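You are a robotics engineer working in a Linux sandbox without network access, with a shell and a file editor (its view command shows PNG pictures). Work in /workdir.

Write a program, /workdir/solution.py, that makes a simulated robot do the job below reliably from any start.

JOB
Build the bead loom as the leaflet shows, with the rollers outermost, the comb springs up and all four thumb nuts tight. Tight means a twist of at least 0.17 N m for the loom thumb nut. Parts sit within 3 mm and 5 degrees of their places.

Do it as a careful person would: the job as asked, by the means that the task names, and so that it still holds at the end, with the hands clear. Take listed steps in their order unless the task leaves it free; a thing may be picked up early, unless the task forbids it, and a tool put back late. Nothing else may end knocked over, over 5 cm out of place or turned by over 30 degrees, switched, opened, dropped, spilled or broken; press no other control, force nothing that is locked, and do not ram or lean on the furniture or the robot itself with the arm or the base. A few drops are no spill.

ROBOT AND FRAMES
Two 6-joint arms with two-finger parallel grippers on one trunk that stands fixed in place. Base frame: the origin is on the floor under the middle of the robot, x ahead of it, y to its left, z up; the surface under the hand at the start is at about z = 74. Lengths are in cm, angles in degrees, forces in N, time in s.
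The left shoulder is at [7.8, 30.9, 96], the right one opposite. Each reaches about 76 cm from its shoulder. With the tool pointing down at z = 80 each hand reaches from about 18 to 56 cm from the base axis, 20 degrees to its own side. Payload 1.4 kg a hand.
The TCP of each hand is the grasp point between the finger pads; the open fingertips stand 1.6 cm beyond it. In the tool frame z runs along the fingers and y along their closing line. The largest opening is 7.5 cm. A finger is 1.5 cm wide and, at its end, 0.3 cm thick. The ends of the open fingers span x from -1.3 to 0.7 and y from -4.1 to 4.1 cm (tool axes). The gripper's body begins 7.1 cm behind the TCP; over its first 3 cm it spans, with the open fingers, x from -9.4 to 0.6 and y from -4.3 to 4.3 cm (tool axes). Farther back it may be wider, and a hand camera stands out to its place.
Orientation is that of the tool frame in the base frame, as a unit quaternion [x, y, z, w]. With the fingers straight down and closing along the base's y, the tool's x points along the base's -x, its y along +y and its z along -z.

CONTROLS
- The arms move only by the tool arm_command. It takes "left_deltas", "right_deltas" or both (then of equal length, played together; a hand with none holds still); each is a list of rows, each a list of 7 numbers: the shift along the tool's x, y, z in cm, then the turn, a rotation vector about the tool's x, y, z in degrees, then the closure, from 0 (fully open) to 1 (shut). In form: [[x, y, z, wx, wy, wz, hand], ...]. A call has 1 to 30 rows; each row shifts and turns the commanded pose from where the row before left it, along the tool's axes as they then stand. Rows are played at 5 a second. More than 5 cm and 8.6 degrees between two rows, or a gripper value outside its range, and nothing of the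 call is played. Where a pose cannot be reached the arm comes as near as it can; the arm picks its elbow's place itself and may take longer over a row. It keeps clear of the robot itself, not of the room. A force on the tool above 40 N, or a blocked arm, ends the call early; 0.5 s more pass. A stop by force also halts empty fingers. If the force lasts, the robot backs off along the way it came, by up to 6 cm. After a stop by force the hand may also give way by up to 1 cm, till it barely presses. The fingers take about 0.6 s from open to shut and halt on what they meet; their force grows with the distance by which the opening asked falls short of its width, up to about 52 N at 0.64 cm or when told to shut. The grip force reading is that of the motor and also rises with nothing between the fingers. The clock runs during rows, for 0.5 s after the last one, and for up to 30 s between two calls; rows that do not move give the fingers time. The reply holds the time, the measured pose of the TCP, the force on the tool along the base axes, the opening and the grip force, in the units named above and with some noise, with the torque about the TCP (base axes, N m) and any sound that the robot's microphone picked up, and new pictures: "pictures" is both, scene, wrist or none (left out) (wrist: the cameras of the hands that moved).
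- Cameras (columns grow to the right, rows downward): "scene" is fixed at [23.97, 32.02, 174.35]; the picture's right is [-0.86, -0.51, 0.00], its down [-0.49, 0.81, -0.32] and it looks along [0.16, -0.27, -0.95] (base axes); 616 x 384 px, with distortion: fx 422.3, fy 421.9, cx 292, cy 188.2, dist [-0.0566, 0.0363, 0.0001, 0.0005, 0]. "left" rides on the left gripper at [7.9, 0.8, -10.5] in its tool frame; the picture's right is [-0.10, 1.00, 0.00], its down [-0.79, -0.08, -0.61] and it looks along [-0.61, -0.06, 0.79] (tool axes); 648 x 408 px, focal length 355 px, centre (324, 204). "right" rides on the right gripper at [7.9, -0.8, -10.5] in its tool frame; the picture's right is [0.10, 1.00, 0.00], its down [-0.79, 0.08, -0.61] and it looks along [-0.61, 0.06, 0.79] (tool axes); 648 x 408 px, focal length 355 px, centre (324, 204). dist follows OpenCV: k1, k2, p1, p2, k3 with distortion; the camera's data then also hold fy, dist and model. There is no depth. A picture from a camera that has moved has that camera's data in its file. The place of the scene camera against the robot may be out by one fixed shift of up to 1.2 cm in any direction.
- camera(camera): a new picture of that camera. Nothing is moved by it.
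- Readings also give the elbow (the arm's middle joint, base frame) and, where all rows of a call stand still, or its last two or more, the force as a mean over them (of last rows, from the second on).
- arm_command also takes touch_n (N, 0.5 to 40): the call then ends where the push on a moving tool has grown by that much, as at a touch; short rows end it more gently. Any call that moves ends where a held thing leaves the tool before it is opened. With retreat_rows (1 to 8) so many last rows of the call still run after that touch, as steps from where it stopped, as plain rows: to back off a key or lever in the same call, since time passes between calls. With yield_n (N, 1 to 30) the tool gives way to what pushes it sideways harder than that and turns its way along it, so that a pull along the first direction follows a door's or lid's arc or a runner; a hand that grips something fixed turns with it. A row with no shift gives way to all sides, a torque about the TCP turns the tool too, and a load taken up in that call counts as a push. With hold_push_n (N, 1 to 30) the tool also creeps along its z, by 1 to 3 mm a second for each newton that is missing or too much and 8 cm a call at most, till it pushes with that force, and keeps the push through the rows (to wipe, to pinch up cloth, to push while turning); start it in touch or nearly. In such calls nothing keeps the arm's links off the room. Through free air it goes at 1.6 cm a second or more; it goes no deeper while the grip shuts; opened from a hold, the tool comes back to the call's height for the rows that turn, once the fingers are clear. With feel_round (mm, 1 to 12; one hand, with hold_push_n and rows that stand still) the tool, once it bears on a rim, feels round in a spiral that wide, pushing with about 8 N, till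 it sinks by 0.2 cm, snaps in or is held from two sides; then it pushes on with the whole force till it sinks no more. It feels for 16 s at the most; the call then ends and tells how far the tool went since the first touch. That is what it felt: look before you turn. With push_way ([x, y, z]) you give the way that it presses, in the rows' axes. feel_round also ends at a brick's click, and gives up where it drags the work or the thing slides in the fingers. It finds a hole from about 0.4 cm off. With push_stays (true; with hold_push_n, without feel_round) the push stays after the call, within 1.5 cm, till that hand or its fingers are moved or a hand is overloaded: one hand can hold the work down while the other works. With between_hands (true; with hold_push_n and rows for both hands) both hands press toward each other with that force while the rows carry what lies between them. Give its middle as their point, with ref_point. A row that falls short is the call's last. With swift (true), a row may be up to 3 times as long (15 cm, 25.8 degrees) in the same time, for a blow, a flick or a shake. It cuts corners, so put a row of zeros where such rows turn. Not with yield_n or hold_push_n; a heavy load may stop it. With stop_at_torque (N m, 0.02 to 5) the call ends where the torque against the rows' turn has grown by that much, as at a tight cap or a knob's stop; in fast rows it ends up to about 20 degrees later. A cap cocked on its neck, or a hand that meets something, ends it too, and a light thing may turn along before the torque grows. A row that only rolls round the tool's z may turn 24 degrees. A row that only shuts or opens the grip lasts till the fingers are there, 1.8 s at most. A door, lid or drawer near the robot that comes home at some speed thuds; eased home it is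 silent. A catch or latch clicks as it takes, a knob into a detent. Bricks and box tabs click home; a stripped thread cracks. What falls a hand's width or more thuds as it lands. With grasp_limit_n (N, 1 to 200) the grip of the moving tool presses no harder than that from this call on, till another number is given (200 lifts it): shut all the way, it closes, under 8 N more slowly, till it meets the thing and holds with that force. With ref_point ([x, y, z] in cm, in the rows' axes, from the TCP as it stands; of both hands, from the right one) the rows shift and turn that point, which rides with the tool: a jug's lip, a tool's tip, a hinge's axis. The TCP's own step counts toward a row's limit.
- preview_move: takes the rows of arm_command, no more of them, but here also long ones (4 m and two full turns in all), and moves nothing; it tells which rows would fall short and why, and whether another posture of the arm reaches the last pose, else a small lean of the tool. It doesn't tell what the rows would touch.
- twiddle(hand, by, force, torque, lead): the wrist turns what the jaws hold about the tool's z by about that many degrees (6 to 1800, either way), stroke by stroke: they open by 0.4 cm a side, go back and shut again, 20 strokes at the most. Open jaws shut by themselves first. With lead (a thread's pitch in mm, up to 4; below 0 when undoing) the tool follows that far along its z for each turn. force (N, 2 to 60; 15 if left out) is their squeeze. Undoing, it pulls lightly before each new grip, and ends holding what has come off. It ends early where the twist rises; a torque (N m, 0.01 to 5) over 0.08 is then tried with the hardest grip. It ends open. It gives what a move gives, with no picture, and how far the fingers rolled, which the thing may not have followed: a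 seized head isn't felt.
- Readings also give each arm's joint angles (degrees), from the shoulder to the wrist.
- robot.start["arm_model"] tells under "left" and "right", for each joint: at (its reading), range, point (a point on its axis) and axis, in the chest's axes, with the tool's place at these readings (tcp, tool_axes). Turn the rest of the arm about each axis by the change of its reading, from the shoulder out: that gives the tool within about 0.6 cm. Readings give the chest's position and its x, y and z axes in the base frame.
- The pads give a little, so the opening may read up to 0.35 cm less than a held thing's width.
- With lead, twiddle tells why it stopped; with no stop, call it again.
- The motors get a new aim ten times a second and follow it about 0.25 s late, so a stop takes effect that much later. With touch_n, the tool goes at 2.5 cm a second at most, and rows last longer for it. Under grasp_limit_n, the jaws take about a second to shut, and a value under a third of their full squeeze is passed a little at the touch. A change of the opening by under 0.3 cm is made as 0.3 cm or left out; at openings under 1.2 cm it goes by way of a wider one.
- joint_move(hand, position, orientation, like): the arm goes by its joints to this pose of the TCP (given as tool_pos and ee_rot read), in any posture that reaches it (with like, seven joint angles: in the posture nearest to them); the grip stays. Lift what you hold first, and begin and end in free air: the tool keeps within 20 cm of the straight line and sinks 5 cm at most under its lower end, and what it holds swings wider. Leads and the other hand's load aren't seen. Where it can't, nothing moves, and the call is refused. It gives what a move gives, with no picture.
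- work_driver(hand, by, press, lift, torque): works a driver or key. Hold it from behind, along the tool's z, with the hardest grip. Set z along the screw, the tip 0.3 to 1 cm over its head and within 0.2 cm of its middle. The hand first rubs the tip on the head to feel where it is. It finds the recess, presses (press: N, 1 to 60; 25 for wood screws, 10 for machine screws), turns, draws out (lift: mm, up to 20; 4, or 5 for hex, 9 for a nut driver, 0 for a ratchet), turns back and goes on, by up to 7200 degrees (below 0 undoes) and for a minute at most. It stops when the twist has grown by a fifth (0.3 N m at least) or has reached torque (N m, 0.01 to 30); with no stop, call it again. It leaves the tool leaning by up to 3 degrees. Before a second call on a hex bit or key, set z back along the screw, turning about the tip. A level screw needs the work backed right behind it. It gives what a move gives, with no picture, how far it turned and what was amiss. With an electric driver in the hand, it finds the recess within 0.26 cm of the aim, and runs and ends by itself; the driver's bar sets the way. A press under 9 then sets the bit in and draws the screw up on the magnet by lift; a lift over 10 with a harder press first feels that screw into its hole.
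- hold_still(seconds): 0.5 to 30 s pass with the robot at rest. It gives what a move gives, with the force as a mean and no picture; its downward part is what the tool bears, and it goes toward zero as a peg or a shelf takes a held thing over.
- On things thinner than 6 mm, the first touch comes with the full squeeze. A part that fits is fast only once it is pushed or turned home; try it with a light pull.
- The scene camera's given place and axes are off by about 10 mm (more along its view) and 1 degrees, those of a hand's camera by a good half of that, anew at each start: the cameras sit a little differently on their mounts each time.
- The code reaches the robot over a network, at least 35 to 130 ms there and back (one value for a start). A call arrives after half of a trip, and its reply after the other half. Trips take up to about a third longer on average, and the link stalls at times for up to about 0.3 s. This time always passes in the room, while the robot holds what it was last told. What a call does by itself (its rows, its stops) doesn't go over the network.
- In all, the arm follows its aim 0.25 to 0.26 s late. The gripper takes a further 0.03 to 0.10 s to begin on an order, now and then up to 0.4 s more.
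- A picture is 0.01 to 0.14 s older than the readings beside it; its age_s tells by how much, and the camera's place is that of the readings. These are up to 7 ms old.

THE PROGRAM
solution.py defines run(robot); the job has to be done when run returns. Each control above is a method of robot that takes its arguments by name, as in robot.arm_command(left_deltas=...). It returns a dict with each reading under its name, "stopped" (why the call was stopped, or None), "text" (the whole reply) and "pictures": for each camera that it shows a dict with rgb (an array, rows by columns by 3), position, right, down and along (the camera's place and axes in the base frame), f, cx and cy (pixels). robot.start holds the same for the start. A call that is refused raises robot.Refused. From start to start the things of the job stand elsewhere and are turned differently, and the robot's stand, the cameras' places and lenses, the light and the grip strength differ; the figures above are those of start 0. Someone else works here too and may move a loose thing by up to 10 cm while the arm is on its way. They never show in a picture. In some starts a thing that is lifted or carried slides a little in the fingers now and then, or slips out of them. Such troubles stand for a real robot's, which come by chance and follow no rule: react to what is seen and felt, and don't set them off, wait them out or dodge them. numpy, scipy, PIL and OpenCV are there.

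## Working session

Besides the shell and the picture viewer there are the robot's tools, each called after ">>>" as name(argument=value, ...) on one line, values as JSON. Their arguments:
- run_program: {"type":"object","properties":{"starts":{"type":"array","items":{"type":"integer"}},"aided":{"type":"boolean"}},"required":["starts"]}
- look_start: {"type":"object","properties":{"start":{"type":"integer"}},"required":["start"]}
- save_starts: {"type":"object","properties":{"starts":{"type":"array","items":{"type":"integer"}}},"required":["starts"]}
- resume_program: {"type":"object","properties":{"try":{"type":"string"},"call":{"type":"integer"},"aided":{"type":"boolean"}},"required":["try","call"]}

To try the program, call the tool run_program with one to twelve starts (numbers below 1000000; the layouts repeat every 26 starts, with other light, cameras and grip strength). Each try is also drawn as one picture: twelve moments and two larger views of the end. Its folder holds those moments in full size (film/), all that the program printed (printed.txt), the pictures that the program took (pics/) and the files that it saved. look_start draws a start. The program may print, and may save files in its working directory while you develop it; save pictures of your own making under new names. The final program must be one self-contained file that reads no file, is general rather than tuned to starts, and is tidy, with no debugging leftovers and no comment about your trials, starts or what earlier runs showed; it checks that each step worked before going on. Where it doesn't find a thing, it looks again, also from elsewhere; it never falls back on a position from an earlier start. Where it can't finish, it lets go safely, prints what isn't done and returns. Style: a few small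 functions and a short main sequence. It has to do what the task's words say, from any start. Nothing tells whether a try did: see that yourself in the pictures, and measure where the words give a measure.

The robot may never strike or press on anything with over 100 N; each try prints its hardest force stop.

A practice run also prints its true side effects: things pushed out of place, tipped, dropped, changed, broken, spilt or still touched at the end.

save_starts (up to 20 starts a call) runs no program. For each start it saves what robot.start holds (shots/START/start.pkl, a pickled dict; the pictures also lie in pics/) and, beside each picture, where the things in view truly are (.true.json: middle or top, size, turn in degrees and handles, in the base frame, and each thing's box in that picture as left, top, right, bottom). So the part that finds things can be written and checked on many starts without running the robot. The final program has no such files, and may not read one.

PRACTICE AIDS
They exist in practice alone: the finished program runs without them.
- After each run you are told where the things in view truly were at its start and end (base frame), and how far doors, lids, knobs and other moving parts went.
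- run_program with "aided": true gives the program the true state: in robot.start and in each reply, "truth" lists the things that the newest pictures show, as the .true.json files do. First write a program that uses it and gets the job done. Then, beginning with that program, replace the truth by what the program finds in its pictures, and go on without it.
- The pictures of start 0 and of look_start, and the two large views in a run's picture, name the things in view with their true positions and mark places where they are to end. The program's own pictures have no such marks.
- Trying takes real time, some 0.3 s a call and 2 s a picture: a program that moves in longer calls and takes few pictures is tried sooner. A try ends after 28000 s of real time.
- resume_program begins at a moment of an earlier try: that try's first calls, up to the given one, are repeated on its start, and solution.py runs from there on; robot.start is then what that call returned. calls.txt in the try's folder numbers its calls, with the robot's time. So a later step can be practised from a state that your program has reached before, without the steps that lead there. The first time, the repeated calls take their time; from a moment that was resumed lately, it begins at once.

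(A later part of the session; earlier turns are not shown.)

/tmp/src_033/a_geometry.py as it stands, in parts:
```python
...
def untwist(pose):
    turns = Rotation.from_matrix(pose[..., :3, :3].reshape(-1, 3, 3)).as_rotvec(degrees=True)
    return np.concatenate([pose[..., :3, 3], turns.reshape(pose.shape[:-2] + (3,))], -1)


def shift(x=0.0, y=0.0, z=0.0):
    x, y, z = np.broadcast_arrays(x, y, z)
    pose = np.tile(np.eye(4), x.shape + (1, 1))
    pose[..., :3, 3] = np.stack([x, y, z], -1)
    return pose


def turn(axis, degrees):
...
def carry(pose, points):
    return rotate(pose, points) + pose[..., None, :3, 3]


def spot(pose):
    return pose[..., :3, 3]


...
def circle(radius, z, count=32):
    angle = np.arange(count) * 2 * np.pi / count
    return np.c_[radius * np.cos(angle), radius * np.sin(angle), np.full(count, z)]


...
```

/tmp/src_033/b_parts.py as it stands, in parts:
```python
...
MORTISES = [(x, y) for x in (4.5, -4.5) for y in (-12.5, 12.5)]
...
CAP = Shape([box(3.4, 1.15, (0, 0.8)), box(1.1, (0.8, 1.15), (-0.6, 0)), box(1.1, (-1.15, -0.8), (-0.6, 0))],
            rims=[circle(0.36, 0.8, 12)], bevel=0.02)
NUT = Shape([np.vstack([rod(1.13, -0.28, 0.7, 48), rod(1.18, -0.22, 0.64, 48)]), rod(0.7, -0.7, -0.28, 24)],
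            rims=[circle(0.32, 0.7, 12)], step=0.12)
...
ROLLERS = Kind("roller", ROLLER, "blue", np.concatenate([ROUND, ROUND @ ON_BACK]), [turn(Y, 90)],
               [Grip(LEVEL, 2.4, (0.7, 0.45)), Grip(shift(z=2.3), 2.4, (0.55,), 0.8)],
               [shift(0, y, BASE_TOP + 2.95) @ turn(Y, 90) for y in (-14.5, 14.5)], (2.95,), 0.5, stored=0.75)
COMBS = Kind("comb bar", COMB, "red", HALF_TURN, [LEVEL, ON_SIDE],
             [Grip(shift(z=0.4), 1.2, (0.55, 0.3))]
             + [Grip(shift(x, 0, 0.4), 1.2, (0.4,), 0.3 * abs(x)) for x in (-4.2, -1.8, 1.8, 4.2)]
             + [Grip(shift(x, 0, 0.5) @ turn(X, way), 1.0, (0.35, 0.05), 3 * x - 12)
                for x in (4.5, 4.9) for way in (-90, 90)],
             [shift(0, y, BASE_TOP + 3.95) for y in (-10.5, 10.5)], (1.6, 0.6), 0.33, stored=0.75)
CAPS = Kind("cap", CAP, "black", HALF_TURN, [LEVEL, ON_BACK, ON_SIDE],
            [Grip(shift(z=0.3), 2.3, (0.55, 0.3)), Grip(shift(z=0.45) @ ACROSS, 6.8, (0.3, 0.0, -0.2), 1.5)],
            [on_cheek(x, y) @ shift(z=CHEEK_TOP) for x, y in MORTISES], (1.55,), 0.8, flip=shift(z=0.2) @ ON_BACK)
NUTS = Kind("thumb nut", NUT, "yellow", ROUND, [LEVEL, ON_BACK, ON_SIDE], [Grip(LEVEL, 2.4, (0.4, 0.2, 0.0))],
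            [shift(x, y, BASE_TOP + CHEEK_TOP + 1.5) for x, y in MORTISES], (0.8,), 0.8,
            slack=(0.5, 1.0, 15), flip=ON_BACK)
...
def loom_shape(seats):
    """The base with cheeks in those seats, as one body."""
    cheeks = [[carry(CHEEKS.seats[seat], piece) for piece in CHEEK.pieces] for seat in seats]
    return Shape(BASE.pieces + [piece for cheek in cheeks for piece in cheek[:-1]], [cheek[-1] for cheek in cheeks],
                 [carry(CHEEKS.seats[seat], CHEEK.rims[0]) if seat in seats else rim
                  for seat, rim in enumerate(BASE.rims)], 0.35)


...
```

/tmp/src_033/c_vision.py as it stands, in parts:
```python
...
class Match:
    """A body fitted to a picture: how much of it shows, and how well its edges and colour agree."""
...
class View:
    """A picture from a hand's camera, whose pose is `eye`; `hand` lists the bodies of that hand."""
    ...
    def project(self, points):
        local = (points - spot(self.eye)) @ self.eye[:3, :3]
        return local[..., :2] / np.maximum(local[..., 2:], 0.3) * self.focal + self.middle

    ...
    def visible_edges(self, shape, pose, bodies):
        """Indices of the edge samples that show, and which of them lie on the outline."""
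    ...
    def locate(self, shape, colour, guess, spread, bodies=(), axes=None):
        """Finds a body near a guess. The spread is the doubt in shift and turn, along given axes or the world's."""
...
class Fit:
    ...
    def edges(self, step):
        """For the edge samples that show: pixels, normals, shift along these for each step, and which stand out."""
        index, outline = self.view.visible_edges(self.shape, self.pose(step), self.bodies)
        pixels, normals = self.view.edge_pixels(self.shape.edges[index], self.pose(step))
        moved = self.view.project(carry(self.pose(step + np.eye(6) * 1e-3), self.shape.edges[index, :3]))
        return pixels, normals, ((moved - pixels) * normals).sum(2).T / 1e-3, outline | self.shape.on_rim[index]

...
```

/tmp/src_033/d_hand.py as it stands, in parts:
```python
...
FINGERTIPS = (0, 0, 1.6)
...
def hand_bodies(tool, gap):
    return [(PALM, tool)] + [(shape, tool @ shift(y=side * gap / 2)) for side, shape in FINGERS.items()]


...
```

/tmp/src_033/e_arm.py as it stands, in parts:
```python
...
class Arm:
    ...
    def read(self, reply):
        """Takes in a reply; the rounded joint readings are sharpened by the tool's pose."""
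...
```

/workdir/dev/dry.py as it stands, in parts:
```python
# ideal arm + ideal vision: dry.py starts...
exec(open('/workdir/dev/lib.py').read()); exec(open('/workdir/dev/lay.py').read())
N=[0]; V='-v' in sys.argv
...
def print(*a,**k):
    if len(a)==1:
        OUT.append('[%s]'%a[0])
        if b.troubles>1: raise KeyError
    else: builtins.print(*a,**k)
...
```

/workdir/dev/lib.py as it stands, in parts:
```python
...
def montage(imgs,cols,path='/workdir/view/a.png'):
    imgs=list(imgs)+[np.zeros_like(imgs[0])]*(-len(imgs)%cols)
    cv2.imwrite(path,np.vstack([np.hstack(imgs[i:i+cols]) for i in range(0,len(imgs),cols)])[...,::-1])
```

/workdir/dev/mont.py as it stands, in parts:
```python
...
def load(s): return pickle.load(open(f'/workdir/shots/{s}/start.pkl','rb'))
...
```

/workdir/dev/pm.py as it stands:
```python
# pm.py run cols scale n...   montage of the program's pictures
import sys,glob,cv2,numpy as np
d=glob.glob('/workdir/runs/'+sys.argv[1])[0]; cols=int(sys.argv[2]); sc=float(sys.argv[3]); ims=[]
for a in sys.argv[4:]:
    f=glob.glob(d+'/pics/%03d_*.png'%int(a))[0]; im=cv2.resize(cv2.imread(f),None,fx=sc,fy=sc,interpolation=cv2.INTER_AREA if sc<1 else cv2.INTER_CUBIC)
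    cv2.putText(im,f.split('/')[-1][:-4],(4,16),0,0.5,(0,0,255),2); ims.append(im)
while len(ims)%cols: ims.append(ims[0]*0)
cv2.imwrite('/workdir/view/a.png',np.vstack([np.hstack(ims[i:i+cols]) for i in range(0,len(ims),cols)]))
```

View /workdir/view/a.png

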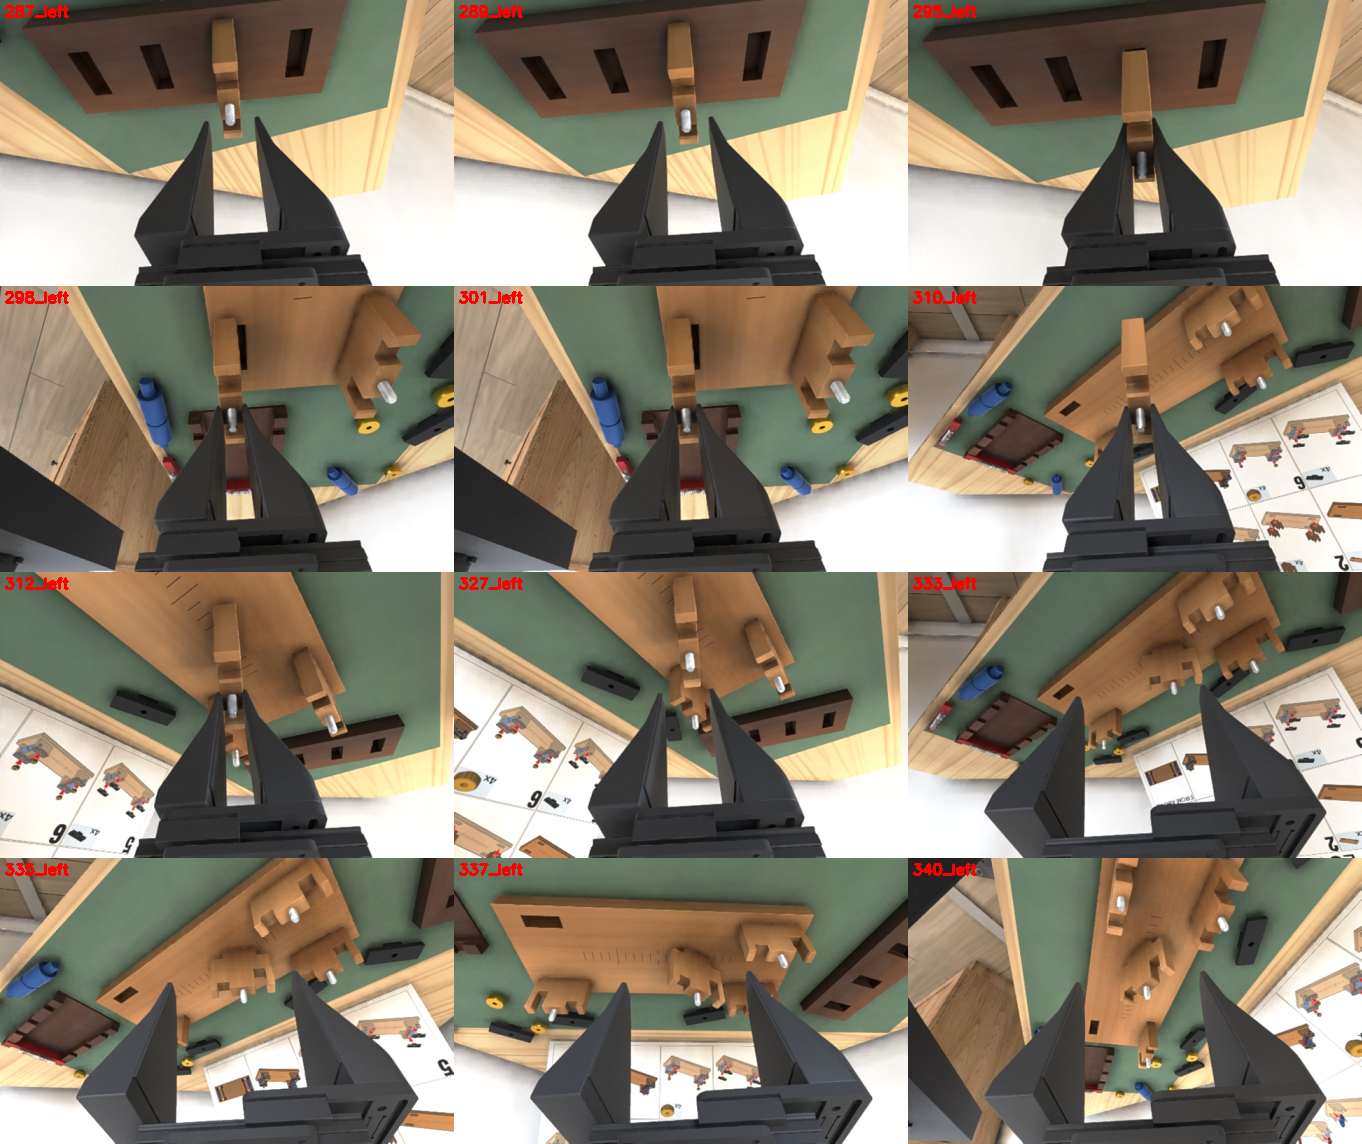

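```bash
cd /workdir; for n in 295 298 301 310 312 327; do cat runs/033_start116/pics/${n}_left.json; echo; done; sed -n 270,305p runs/033_start116/calls.txt | tr '\n' ';'; echo; ls runs/033_start112/pics/*.png | sed 's/.*\///;s/.png//;s/_left/l/;s/_right/r/' | sort -n | awk '$1+0>800' | tr '\n' ' '
```

```text
{"position": [39.31, 24.58, 90.9], "right": [-0.9409, 0.3334, 0.0599], "down": [0.2601, 0.5978, 0.7582], "along": [0.217, 0.729, -0.6492], "f": 354.7, "cx": 324.0, "cy": 204.0, "age_s": 0.047}
{"position": [40.06, 2.41, 92.34], "right": [0.9964, -0.0502, -0.0684], "down": [0.022, -0.6256, 0.7799], "along": [-0.082, -0.7785, -0.6222], "f": 354.7, "cx": 324.0, "cy": 204.0, "age_s": 0.026}
{"position": [40.11, 2.38, 92.31], "right": [0.9965, -0.0503, -0.0672], "down": [0.0211, -0.6242, 0.781], "along": [-0.0811, -0.7796, -0.6209], "f": 354.7, "cx": 324.0, "cy": 204.0, "age_s": 0.031}
{"position": [25.58, 17.84, 102.4], "right": [0.6429, 0.7653, -0.032], "down": [0.5145, -0.4005, 0.7582], "along": [0.5674, -0.5039, -0.6512], "f": 354.7, "cx": 324.0, "cy": 204.0, "age_s": 0.035}
{"position": [38.63, -0.36, 92.31], "right": [-0.8383, 0.5386, 0.085], "down": [0.3986, 0.4989, 0.7696], "along": [0.3721, 0.679, -0.6328], "f": 354.7, "cx": 324.0, "cy": 204.0, "age_s": 0.039}
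{"position": [38.88, -0.54, 96.65], "right": [-0.8255, 0.5584, 0.0821], "down": [0.4104, 0.4941, 0.7665], "along": [0.3876, 0.6664, -0.637], "f": 354.7, "cx": 324.0, "cy": 204.0, "age_s": 0.053}
270 544.2 s arm_command;271 545.6 s arm_command;272 547.0 s arm_command;273 548.3 s arm_command;274 549.6 s arm_command;275 550.8 s arm_command;276 552.3 s arm_command;277 554.7 s arm_command;278 556.0 s arm_command;279 557.4 s arm_command;280 559.4 s arm_command;281 560.1 s joint_move;282 561.1 s arm_command;283 562.3 s joint_move;284 563.6 s arm_command;285 565.0 s arm_command;286 566.5 s arm_command;287 571.7 s arm_command;288 572.6 s arm_command;289 574.9 s arm_command;290 575.8 s arm_command;291 579.4 s arm_command;292 580.4 s arm_command;293 604.5 s arm_command;294 605.5 s arm_command;295 615.3 s arm_command;296 621.9 s arm_command;297 622.8 s arm_command;298 638.7 s arm_command;299 644.7 s arm_command;300 645.5 s joint_move;301 646.4 s arm_command;302 657.5 s arm_command;303 658.4 s arm_command;304 663.0 s arm_command;305 669.0 s arm_command;
807l 811l 816r 818r 823r 826r 828r 831r 836r 838r 845r 850r 853r 855r 869r 871r 873r 875r 878r 882r 884r 892r 894r 897r 900r 905r 907r 913r 919r 923r 925r 932r 938r 944r 951r 959r 966r 972r 978r 985r 992r 999r 1012r 1014r 1030r 1033r 1035r 1038r 1040r 1046r 1048r 1053r 1060r 1062r 1065r 1067r 1074r 1081r 1087r 1094r 1100r 1106r 1113r 1119r 1126r 1133r 1148r 1150r 1158r 1160r 1163r 1170r 1179r 1185r 1187r 1192r 1199r 1201r 1205l 1207l 1210l 1213l 1219l 1221l 1224l 1230l 1233l 1235l 1242l 1244l 1246l 1254l 1256l 1268r 1270r 1276r 1278r 1283r 1285r 1301l 1303l 1310l 1313l 1316l 1324l 1326l 1341l 1344l 1350l 1353l 1356l 1365l 1375l 1384l 1394l 1403l 1413l 1422l 1427l 1429l 1431l 1434l 1443l 1445l 1457l 1459l 1465l 1467l 1469l 1479l 1488l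 1498l 1507l 1517l 1526l 1536l 1540l 1543l 1545l 1552l 1554l 1556l 1558l 1561l 1567l 1569l 1571l 1573l 1575l 1579l 1581l 1587l 1590l 1594l 1596l 1612l 1614l 1623l 1626l 1628l 1630l 1634l 1636l 1642l 1645l 1651l 1653l 1658l 1662l 1664l 1666l 1673l 1675l 1677l 1679l 1682l 1689l 1691l 1693l 1695l 1697l 1700l 1702l 1704l 1706l 1710r 1713l 1715l 1718l 1722r 1726l 1728l 1731r 1735l 1738r 1741r 1744l 1747l 1750r 1752r 1754r 1757l 1760r 1762r 1765r 1767r 1769r 1771r 1774l 1776l 1778l 1780l 1783l 1785l 1787l 1789l 1792l 1794l 1796l 1799r 1803l 1805l 1807l 1812r 1816l 1818l 1820l 1823l 1825l 1828r 1831l 1834r 1836r 1839l 1841l 1845r 1848r 1850r 1854l 1857r 1859r 1861r 1863r 1866r 1869l 1871l 1873l 1876r 1881l 1884l 1895l 1899l 1916r 1918r 1924r 1927r 1931r 1933r 1946r 1948r 1954r 1957r 1961r 1963r 1976r 1979r 
```

View /workdir/runs/033_start112/film.png

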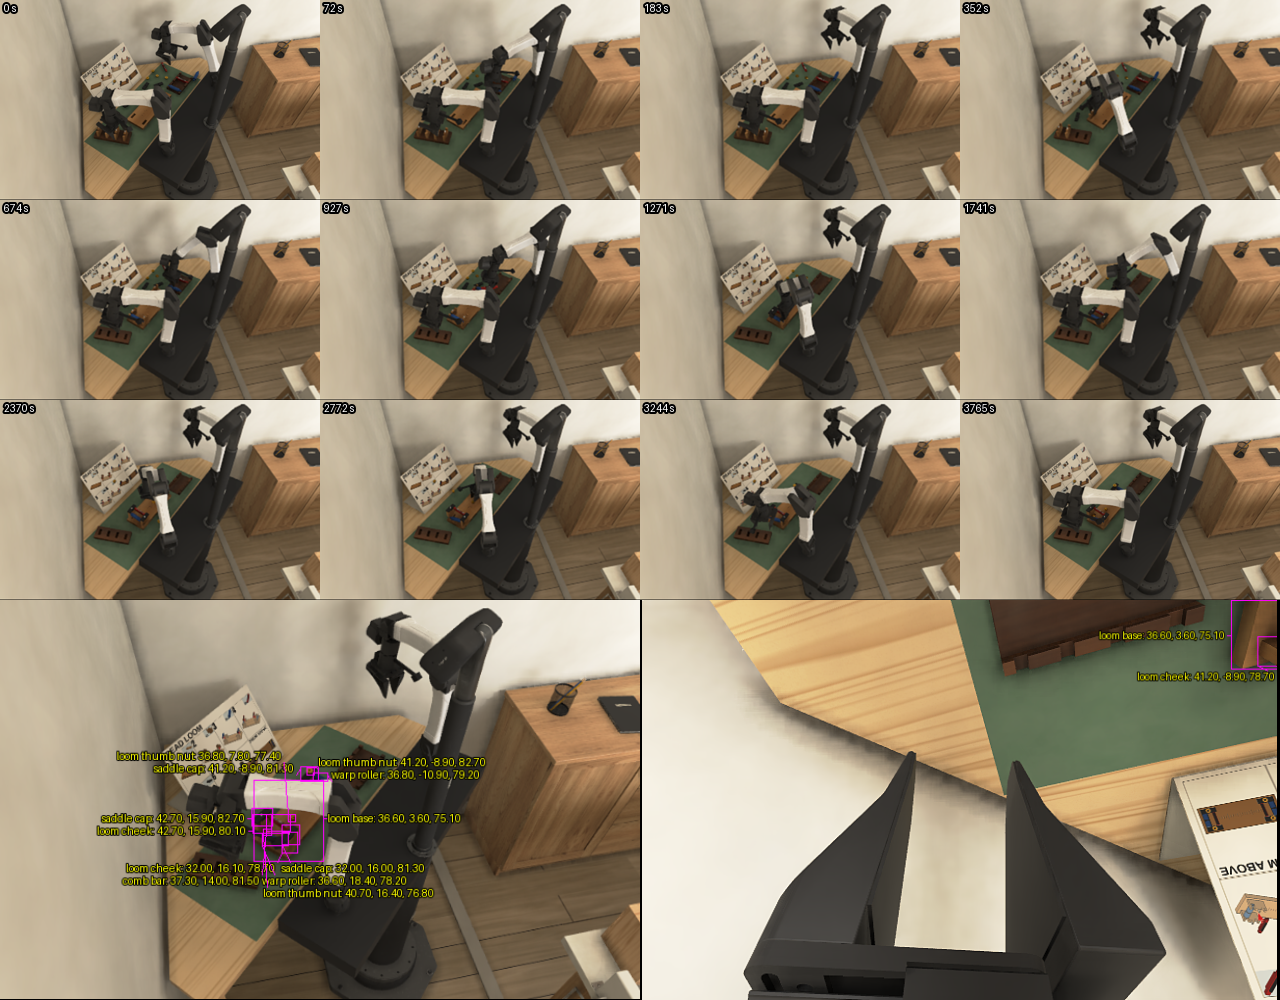

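```bash
cd /workdir; python3 dev/pm.py 033_start112 4 0.55 1313 1316 1324 1326 1341 1344 1350 1353 1356 1365 1422 1427 1429 1431 1434 1443 1445 1457 1459 1465 1467 1469 1479 1536
```

```text
(no output)
```

View /workdir/view/a.png

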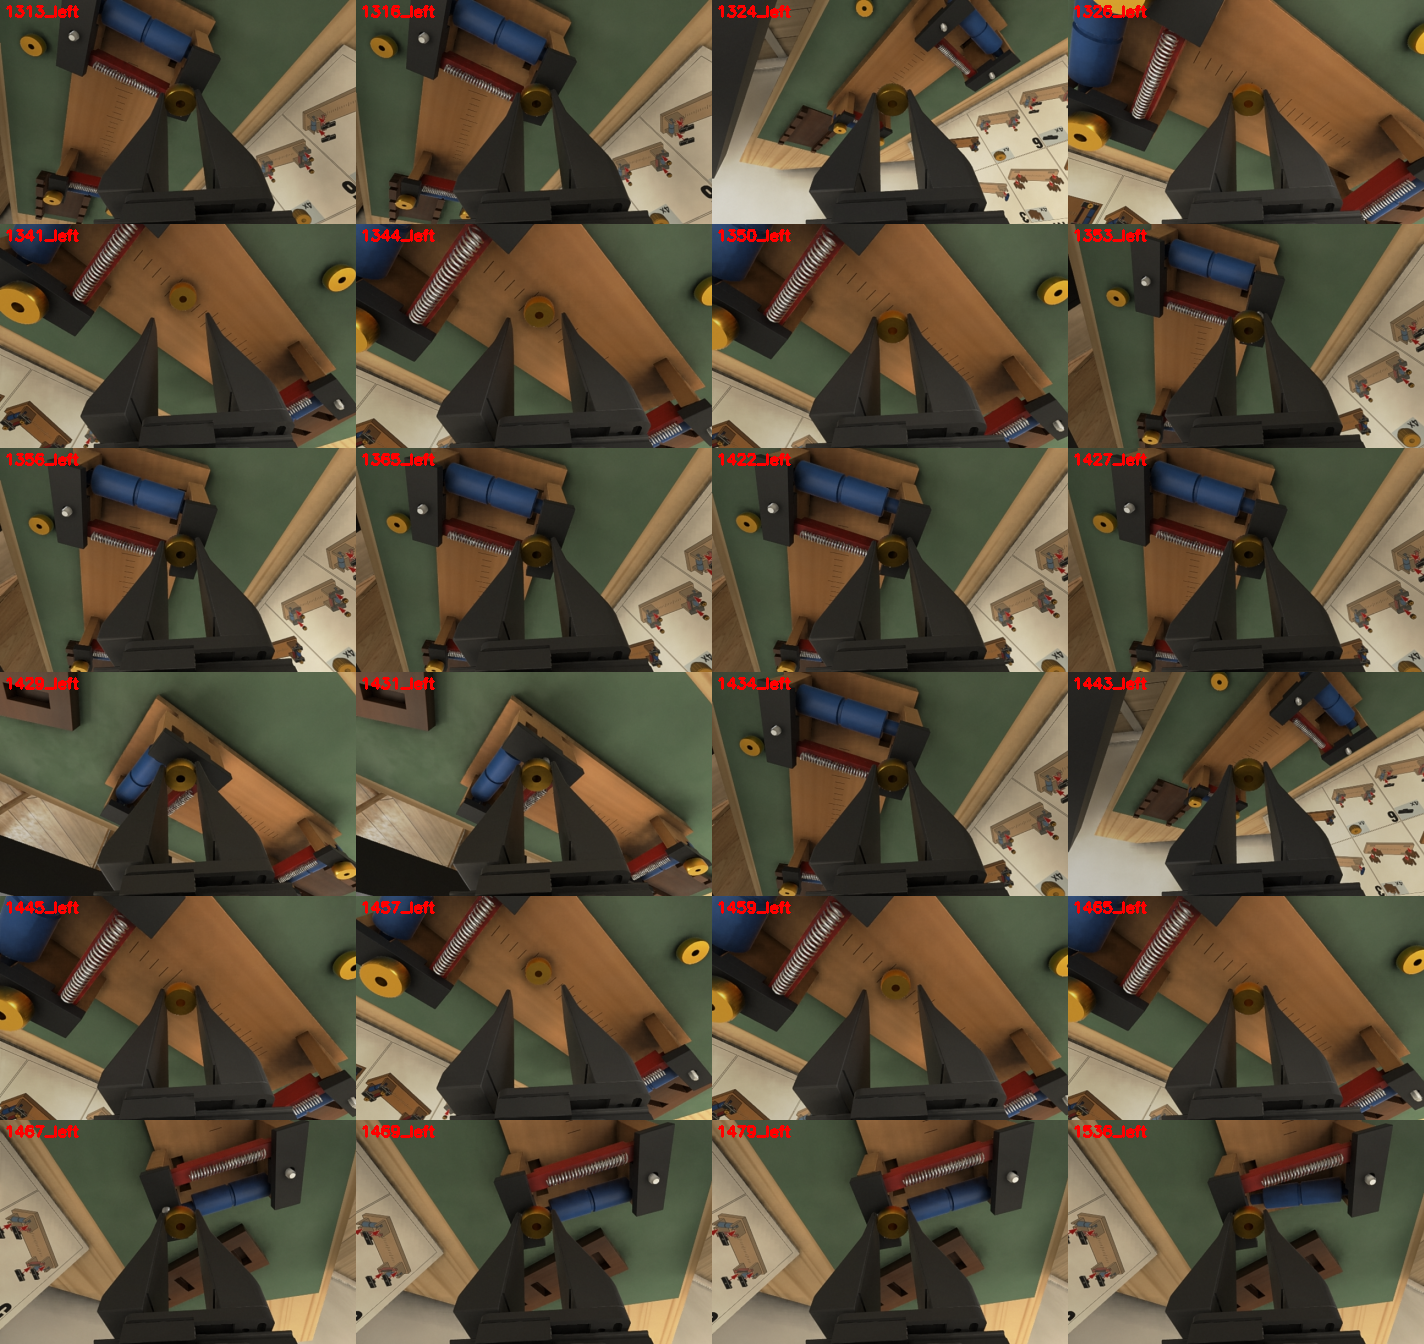

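```bash
cd /workdir; python3 dev/pm.py 033_start112 4 0.55 1158 1160 1163 1170 1179 1185 1187 1192 1199 1201 1205 1207 1210 1213 1219 1221 1224 1230 1233 1235 1242 1244 1246 1254
```

```text
(no output)
```

View /workdir/view/a.png

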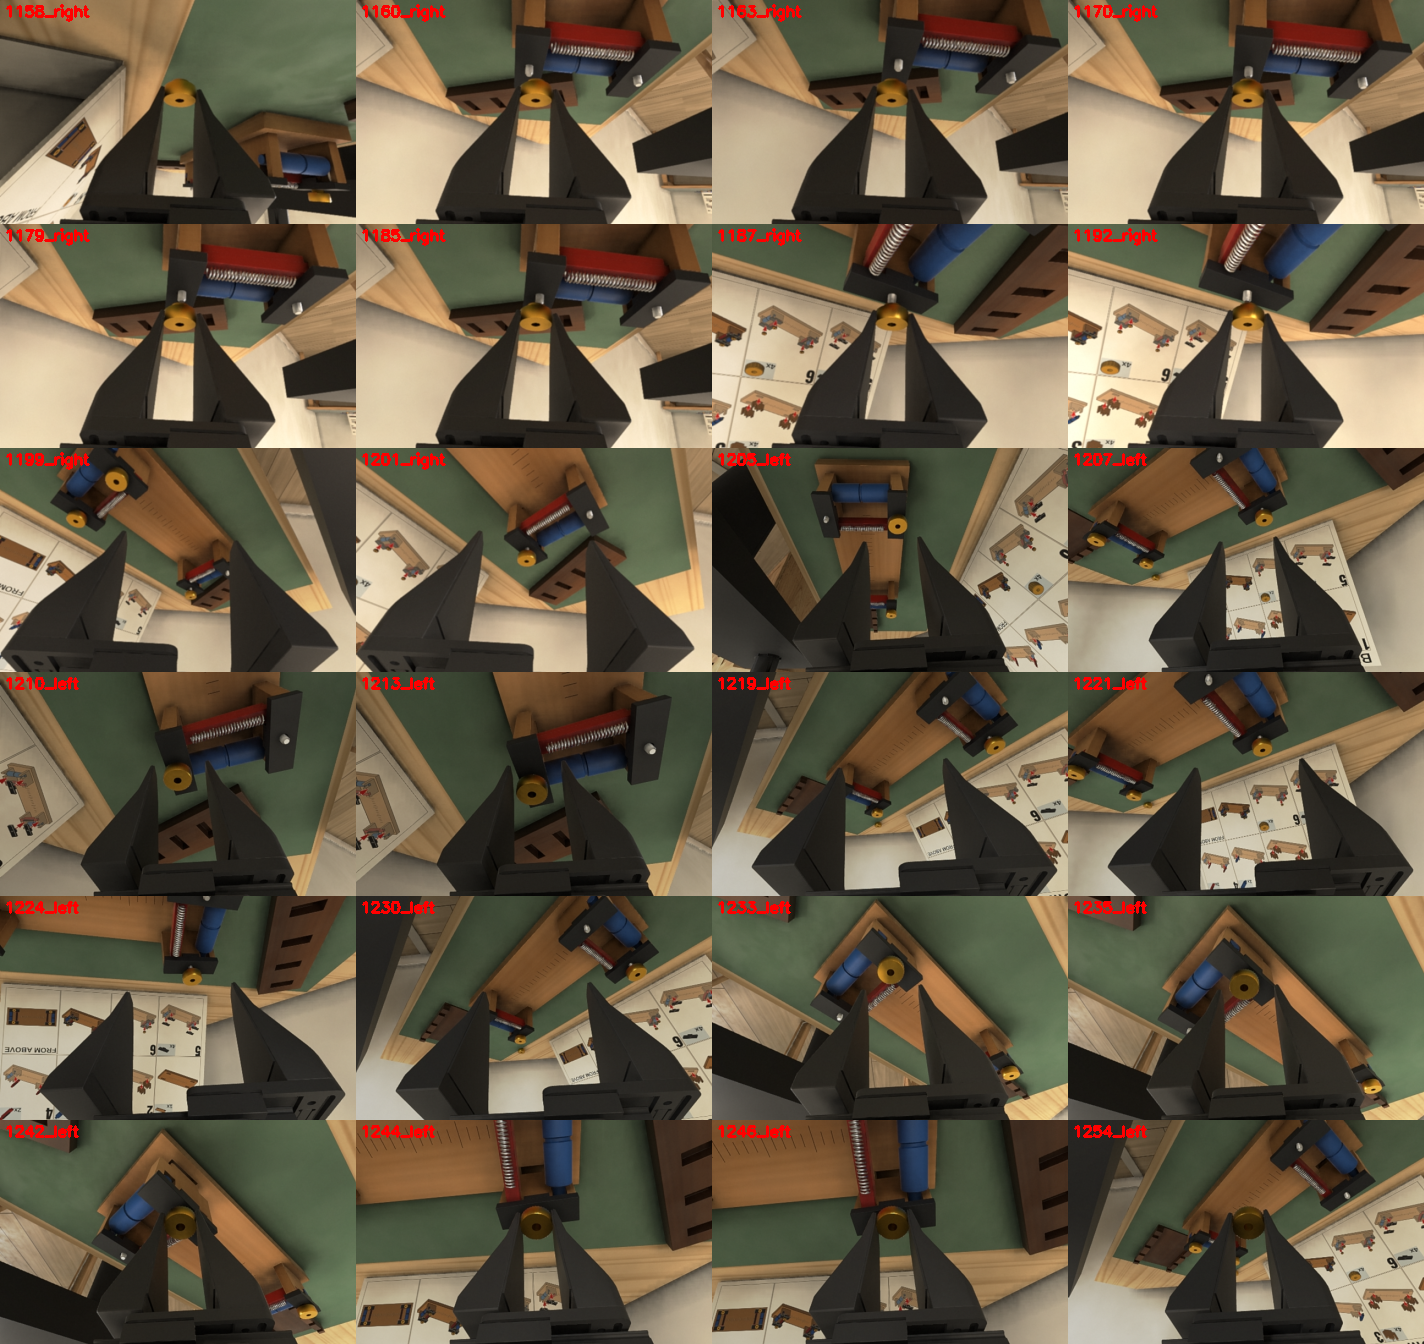

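```bash
cd /workdir; python3 dev/pm.py 033_start112 2 1.1 1187 1192 1201 1205 1210 1213 1221 1224; sed -n 1108,1145p runs/033_start112/calls.txt | tr '\n' ';'; for n in 1179 1185 1187 1192; do cat runs/033_start112/pics/${n}_right.json; echo; done
```

```text
1108 2030.4 s arm_command;1109 2031.3 s joint_move;1110 2032.3 s arm_command;1111 2034.5 s arm_command;1112 2035.7 s arm_command;1113 2036.9 s arm_command;1114 2038.0 s arm_command;1115 2038.8 s joint_move;1116 2039.8 s arm_command;1117 2045.7 s arm_command;1118 2046.7 s arm_command;1119 2048.2 s arm_command;1120 2049.6 s arm_command;1121 2050.9 s arm_command;1122 2052.3 s arm_command;1123 2053.2 s arm_command;1124 2059.3 s arm_command;1125 2060.1 s joint_move;1126 2060.8 s joint_move;1127 2062.2 s arm_command;1128 2064.0 s arm_command;1129 2068.7 s arm_command;1130 2069.7 s arm_command;1131 2074.8 s arm_command;1132 2075.8 s arm_command;1133 2088.8 s arm_command;1134 2089.5 s arm_command;1135 2095.3 s arm_command;1136 2096.3 s arm_command;1137 2103.3 s arm_command;1138 2104.3 s arm_command;1139 2106.2 s arm_command;1140 2111.5 s arm_command;1141 2112.5 s arm_command;1142 2115.4 s arm_command;1143 2116.2 s joint_move;1144 2117.1 s arm_command;1145 2118.4 s joint_move;{"position": [39.97, 4.85, 91.21], "right": [-0.9957, -0.0384, -0.084], "down": [-0.0916, 0.3, 0.9495], "along": [-0.0112, 0.9532, -0.3022], "f": 354.7, "cx": 324.0, "cy": 204.0, "age_s": 0.019}
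{"position": [40.05, 4.95, 90.77], "right": [-0.9952, -0.0382, -0.0908], "down": [-0.098, 0.2916, 0.9515], "along": [-0.0099, 0.9558, -0.294], "f": 354.7, "cx": 324.0, "cy": 204.0, "age_s": 0.031}
{"position": [27.5, 13.42, 90.74], "right": [-0.3802, 0.9242, 0.0354], "down": [0.2768, 0.0772, 0.9578], "along": [0.8825, 0.374, -0.2852], "f": 354.7, "cx": 324.0, "cy": 204.0, "age_s": 0.035}
{"position": [27.5, 13.46, 90.94], "right": [-0.3798, 0.9244, 0.0369], "down": [0.2728, 0.0738, 0.9593], "along": [0.8839, 0.3743, -0.2802], "f": 354.7, "cx": 324.0, "cy": 204.0, "age_s": 0.047}
```

View /workdir/view/a.png

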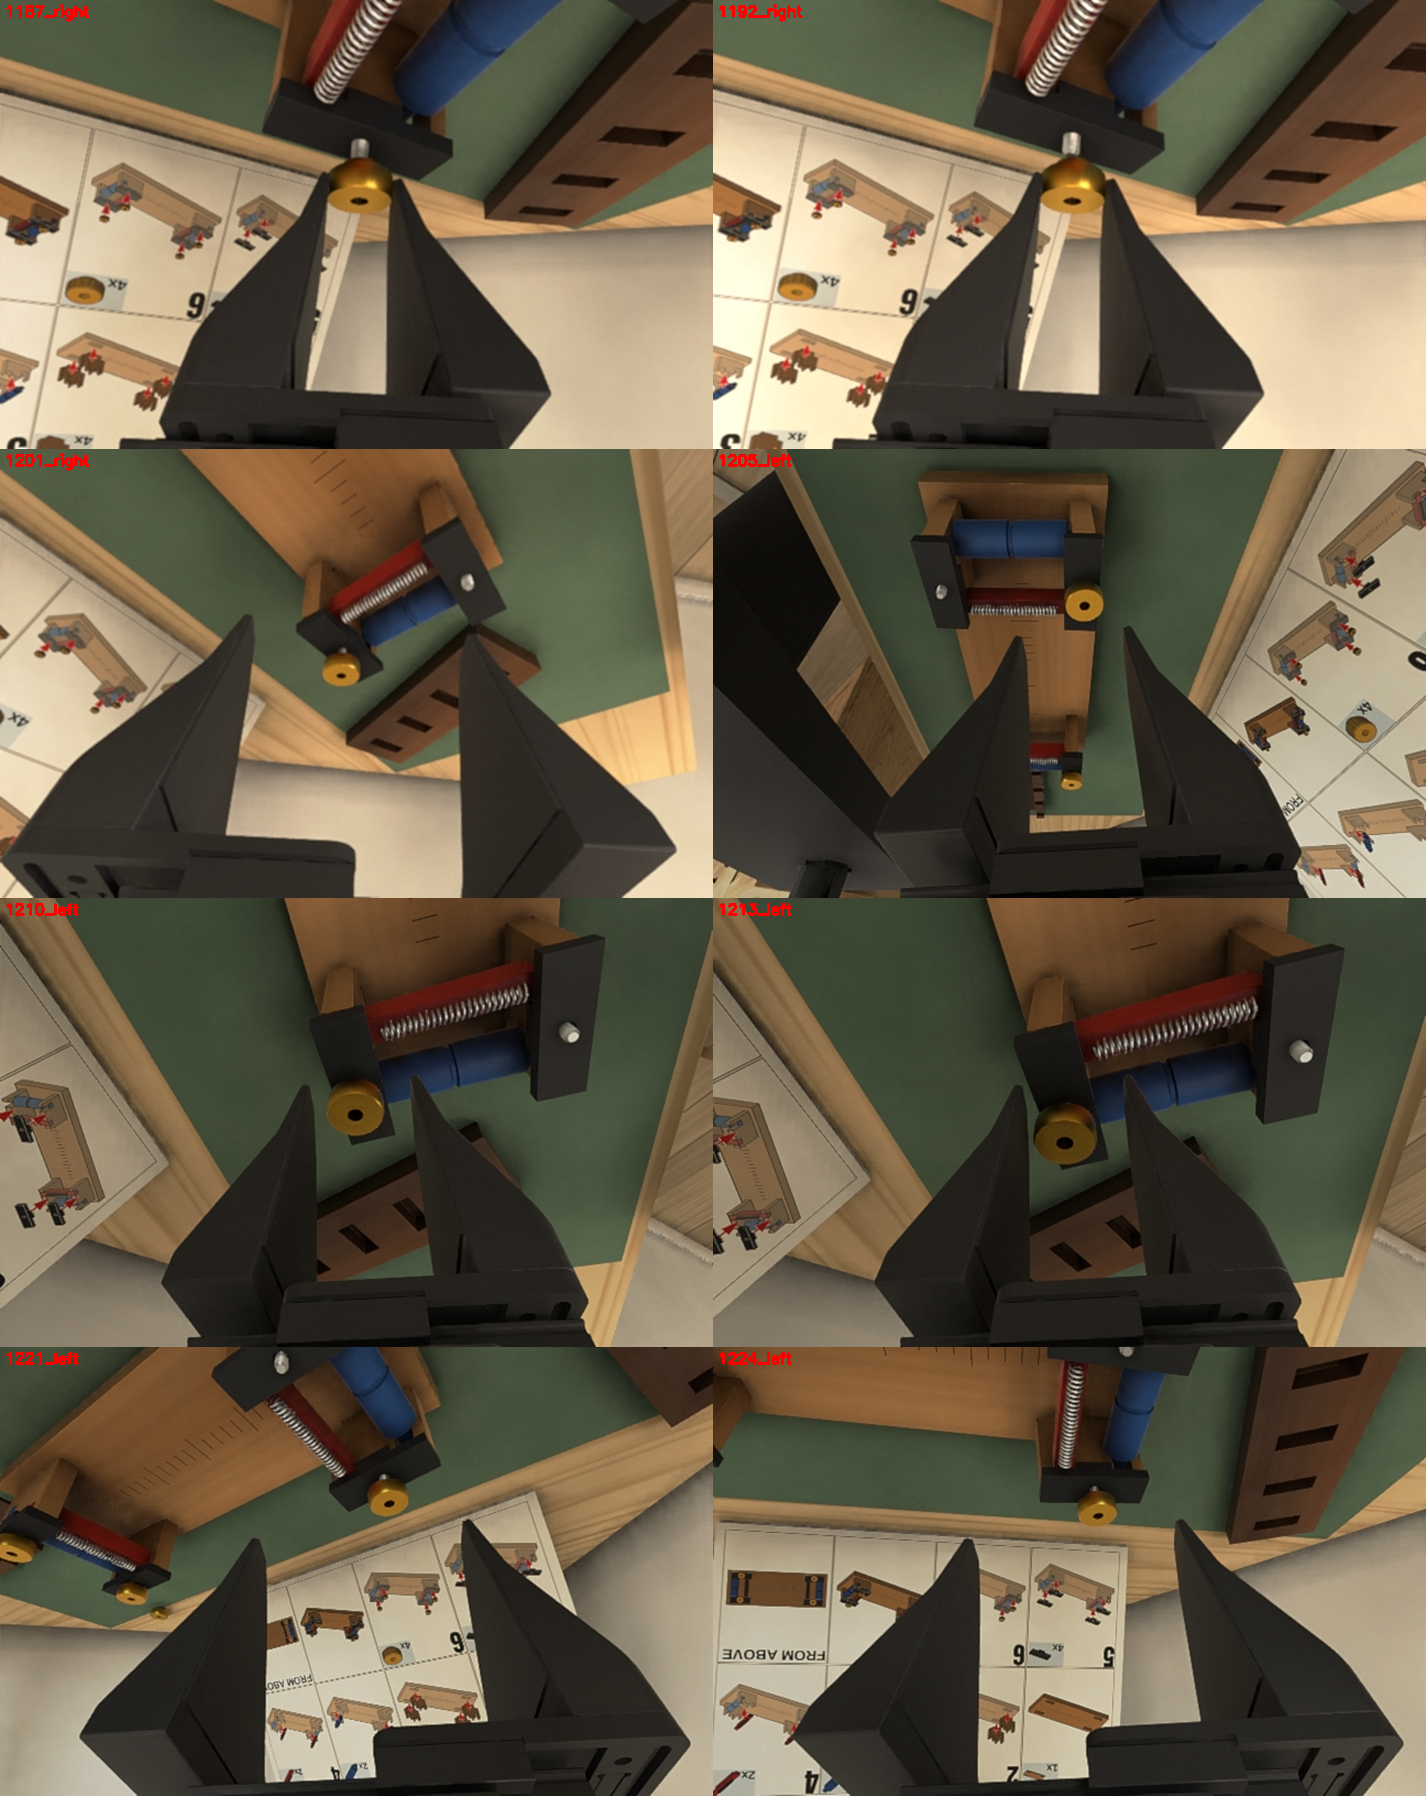

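```bash
cd /workdir; cat dev/lib.py; for n in 1205 1207 1210 1213 1219 1221 1224; do cat runs/033_start112/pics/${n}_left.json; echo; done
```

```text
import glob
exec(''.join(open(f).read() for f in sorted(glob.glob('/workdir/src/*.py'))))
import pickle,sys,json,time,os
np.set_printoptions(precision=2,suppress=True,linewidth=200)
def load_view(d,n):
    v=pickle.load(open('%s/v%03d.pkl'%(d,n),'rb')); pic=dict(v['pic']); pic['rgb']=cv2.imdecode(pic['rgb'],cv2.IMREAD_UNCHANGED)
    view=View(pic,v['eye'],hand_bodies(v['tool'],v['gap']),v['mat']); view.rgb=pic['rgb']; view.tool=v['tool']; return view
def shown(d,n,sc=1,crop=None,plain=False,hand=False):
    view=load_view(d,n); img=cv2.resize(view.rgb,None,fx=sc,fy=sc,interpolation=cv2.INTER_CUBIC).copy()
    if not plain:
        last={}
        for m in pickle.load(open(d+'/matches.pkl','rb')):
            if m[0]==n and m[1] in globals(): last[m[1]]=m
        for shape,pose in [(globals()[k],m[3]) for k,m in last.items()]+(view.hand if hand else []):
            i,_=view.visible_edges(shape,pose,[])
            for p in view.project(carry(pose,shape.edges[i,:3])): cv2.circle(img,tuple(((p+.5)*sc).astype(int).tolist()),1 if sc>1 else 0,(255,0,255),-1)
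    if crop: img=img[crop[1]*sc:crop[3]*sc,crop[0]*sc:crop[2]*sc].copy()
    cv2.putText(img,str(n),(4,16),0,.5,(255,255,255)); return img
def montage(imgs,cols,path='/workdir/view/a.png'):
    imgs=list(imgs)+[np.zeros_like(imgs[0])]*(-len(imgs)%cols)
    cv2.imwrite(path,np.vstack([np.hstack(imgs[i:i+cols]) for i in range(0,len(imgs),cols)])[...,::-1])
{"position": [39.35, 31.59, 103.01], "right": [0.9919, 0.1189, -0.0431], "down": [0.112, -0.6678, 0.7358], "along": [0.0587, -0.7347, -0.6758], "f": 354.7, "cx": 324.0, "cy": 204.0, "age_s": 0.044}
{"position": [23.35, 23.89, 102.87], "right": [0.4383, 0.8984, -0.0277], "down": [0.5105, -0.2235, 0.8304], "along": [0.7398, -0.378, -0.5565], "f": 354.7, "cx": 324.0, "cy": 204.0, "age_s": 0.032}
{"position": [40.68, 7.93, 97.04], "right": [-0.9904, 0.1338, 0.0367], "down": [0.1293, 0.7947, 0.5932], "along": [0.0502, 0.5922, -0.8043], "f": 354.7, "cx": 324.0, "cy": 204.0, "age_s": 0.043}
{"position": [40.7, 8.16, 95.11], "right": [-0.991, 0.1291, 0.0367], "down": [0.1254, 0.7925, 0.5968], "along": [0.048, 0.596, -0.8015], "f": 354.7, "cx": 324.0, "cy": 204.0, "age_s": 0.019}
{"position": [19.01, 20.81, 102.82], "right": [0.7013, 0.7127, -0.0108], "down": [0.4461, -0.427, 0.7865], "along": [0.556, -0.5564, -0.6174], "f": 354.7, "cx": 324.0, "cy": 204.0, "age_s": 0.046}
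{"position": [24.72, 23.33, 99.38], "right": [0.4339, 0.9009, -0.0072], "down": [0.4773, -0.223, 0.85], "along": [0.7642, -0.3723, -0.5267], "f": 354.7, "cx": 324.0, "cy": 204.0, "age_s": 0.034}
{"position": [23.95, 11.16, 99.3], "right": [-0.2452, 0.9694, 0.0119], "down": [0.5132, 0.1194, 0.8499], "along": [0.8225, 0.2145, -0.5269], "f": 354.7, "cx": 324.0, "cy": 204.0, "age_s": 0.045}
```

```bash
cd /workdir; cat > dev/raw.py <<'EOF'
exec(open('/workdir/dev/lib.py').read())
def raw_view(run,n,gap=3.9,mat=np.log([94.0,114.0,92.0])):
    f=glob.glob('/workdir/runs/%s/pics/%03d_*.png'%(run,n))[0]; j=json.load(open(f[:-3]+'json')); j['rgb']=cv2.imread(f)[...,::-1].copy()
    side=1 if 'left' in f else -1
    eye=np.eye(4); eye[:3,:3]=Rotation.from_matrix(np.c_[j['right'],j['down'],j['along']]).as_matrix(); eye[:3,3]=j['position']
    mount=shift(7.94,0.77*side,-10.48)@turn(Z,5.6*side)@turn(Y,-37.7)@turn(Z,90); tool=eye@inv(mount)
    v=View(j,eye,hand_bodies(tool,gap),mat); v.rgb=j['rgb']; v.tool=tool; return v
def anchor(v,base,seats,others=lambda b:[],tries=4):
    """re-anchors the view so that the loom is at base"""
    loom=loom_shape(seats); best=Match(base)
    for i in range(tries):
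        m=v.locate(loom,'wood',base,(1.5,1.5,1.5,3,3,3),others(base),axes=base)
        m=v.locate(loom,'wood',m.pose,(.3,.3,.3,.7,.7,.7),others(m.pose),axes=base)
        if m.score>best.score: best=m
        if best.edges>.85: break
    c=base@inv(best.pose); v.eye=c@v.eye; v.tool=c@v.tool; v.hand=[(s,c@p) for s,p in v.hand]; return best
def draw(v,bodies,sc=2,crop=None,tag=''):
    img=cv2.resize(v.rgb,None,fx=sc,fy=sc,interpolation=cv2.INTER_CUBIC).copy()
    for shape,pose in bodies:
        i,_=v.visible_edges(shape,pose,[b for b in bodies if b[1] is not pose])
        for p in v.project(carry(pose,shape.edges[i,:3])): cv2.circle(img,tuple(((p+.5)*sc).astype(int).tolist()),1 if sc>2 else 0,(255,0,255),-1)
    if crop: img=img[crop[1]*sc:crop[3]*sc,crop[0]*sc:crop[2]*sc].copy()
    cv2.putText(img,str(tag),(4,16),0,.5,(255,255,255)); return img
EOF
cat > /tmp/a112.py <<'EOF'
exec(open('/workdir/dev/raw.py').read())
base=shift(36.65,3.55,74); seat=MORTISES.index((4.5,12.5))
def others(b): return [(k.shape,b@s) for k in (ROLLERS,COMBS,CAPS) for s in k.seats]
ims=[]
for n,gap in [(1201,7.5),(1205,3.9),(1210,3.9),(1213,3.9),(1221,7.5),(1224,7.5)]:
    v=raw_view('033_start112',n,gap); m=anchor(v,base,(0,1,2,3),others)
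    g=base@NUTS.seats[seat]; bodies=others(base)+[(loom_shape((0,1,2,3)),base)]
    nut=v.locate(NUT,'yellow',g@shift(z=.6),(.5,.5,.8,6,6,8),bodies)
    cap=v.locate(CAP,'black',base@CAPS.seats[seat],(.3,.3,.6,3,3,3),[(NUT,nut.pose)])
    print(n,'loom e%.2f n%d'%(m.edges,m.seen),'nut e%.2f'%nut.edges,untwist(inv(g)@nut.pose)[:5],'cap e%.2f'%cap.edges,spot(cap.pose)-spot(base@CAPS.seats[seat]),untwist(cap.pose@inv(base@CAPS.seats[seat]))[3:],'tips',carry(v.tool,np.array([FINGERTIPS]))[0]-spot(g))
    c=v.project(spot(g)[None])[0].astype(int); x0,y0=np.clip(c-[100,90],0,[448,258])
    ims.append(draw(v,bodies+[(NUT,g@shift(z=.58))],3,(x0,y0,x0+200,y0+150),n))
montage(ims,2)
EOF
python3 /tmp/a112.py
```

```text
1201 loom e0.35 n77 nut e0.09 [ 0.04 -0.07  0.52  0.07  0.34] cap e0.11 [0.22 0.12 1.06] [ 0.75  0.31 -0.63] tips [-6.62 -3.44  8.67]
1205 loom e0.85 n218 nut e0.86 [ 0.22  0.32  0.64 -3.26  0.37] cap e0.94 [0.1  0.01 0.08] [ 0.16 -0.06  0.69] tips [-0.84  5.44 10.05]
1210 loom e0.61 n56 nut e0.84 [ 0.31  0.82  0.88 -0.99  2.89] cap e0.76 [0.2  0.28 0.64] [-0.36 -0.24  3.19] tips [ 0.07 -0.64  2.35]
1213 loom e0.35 n52 nut e0.96 [-0.55  1.35  0.88 -4.76  1.36] cap e0.28 [-0.32  0.01 -0.01] [-0.26  0.33  1.93] tips [-0.88  0.06  0.34]
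1221 loom e0.87 n196 nut e0.94 [ 0.26  0.53  0.91 -3.58 -0.68] cap e0.97 [0.19 0.37 0.35] [-2.68 -1.23  1.61] tips [-6.24  1.93  8.61]
1224 loom e0.89 n91 nut e0.94 [ 0.23  0.27  1.07 -1.27  1.48] cap e0.97 [0.21 0.16 0.46] [-2.54 -1.44  2.08] tips [-6.25 -2.92  8.66]
```

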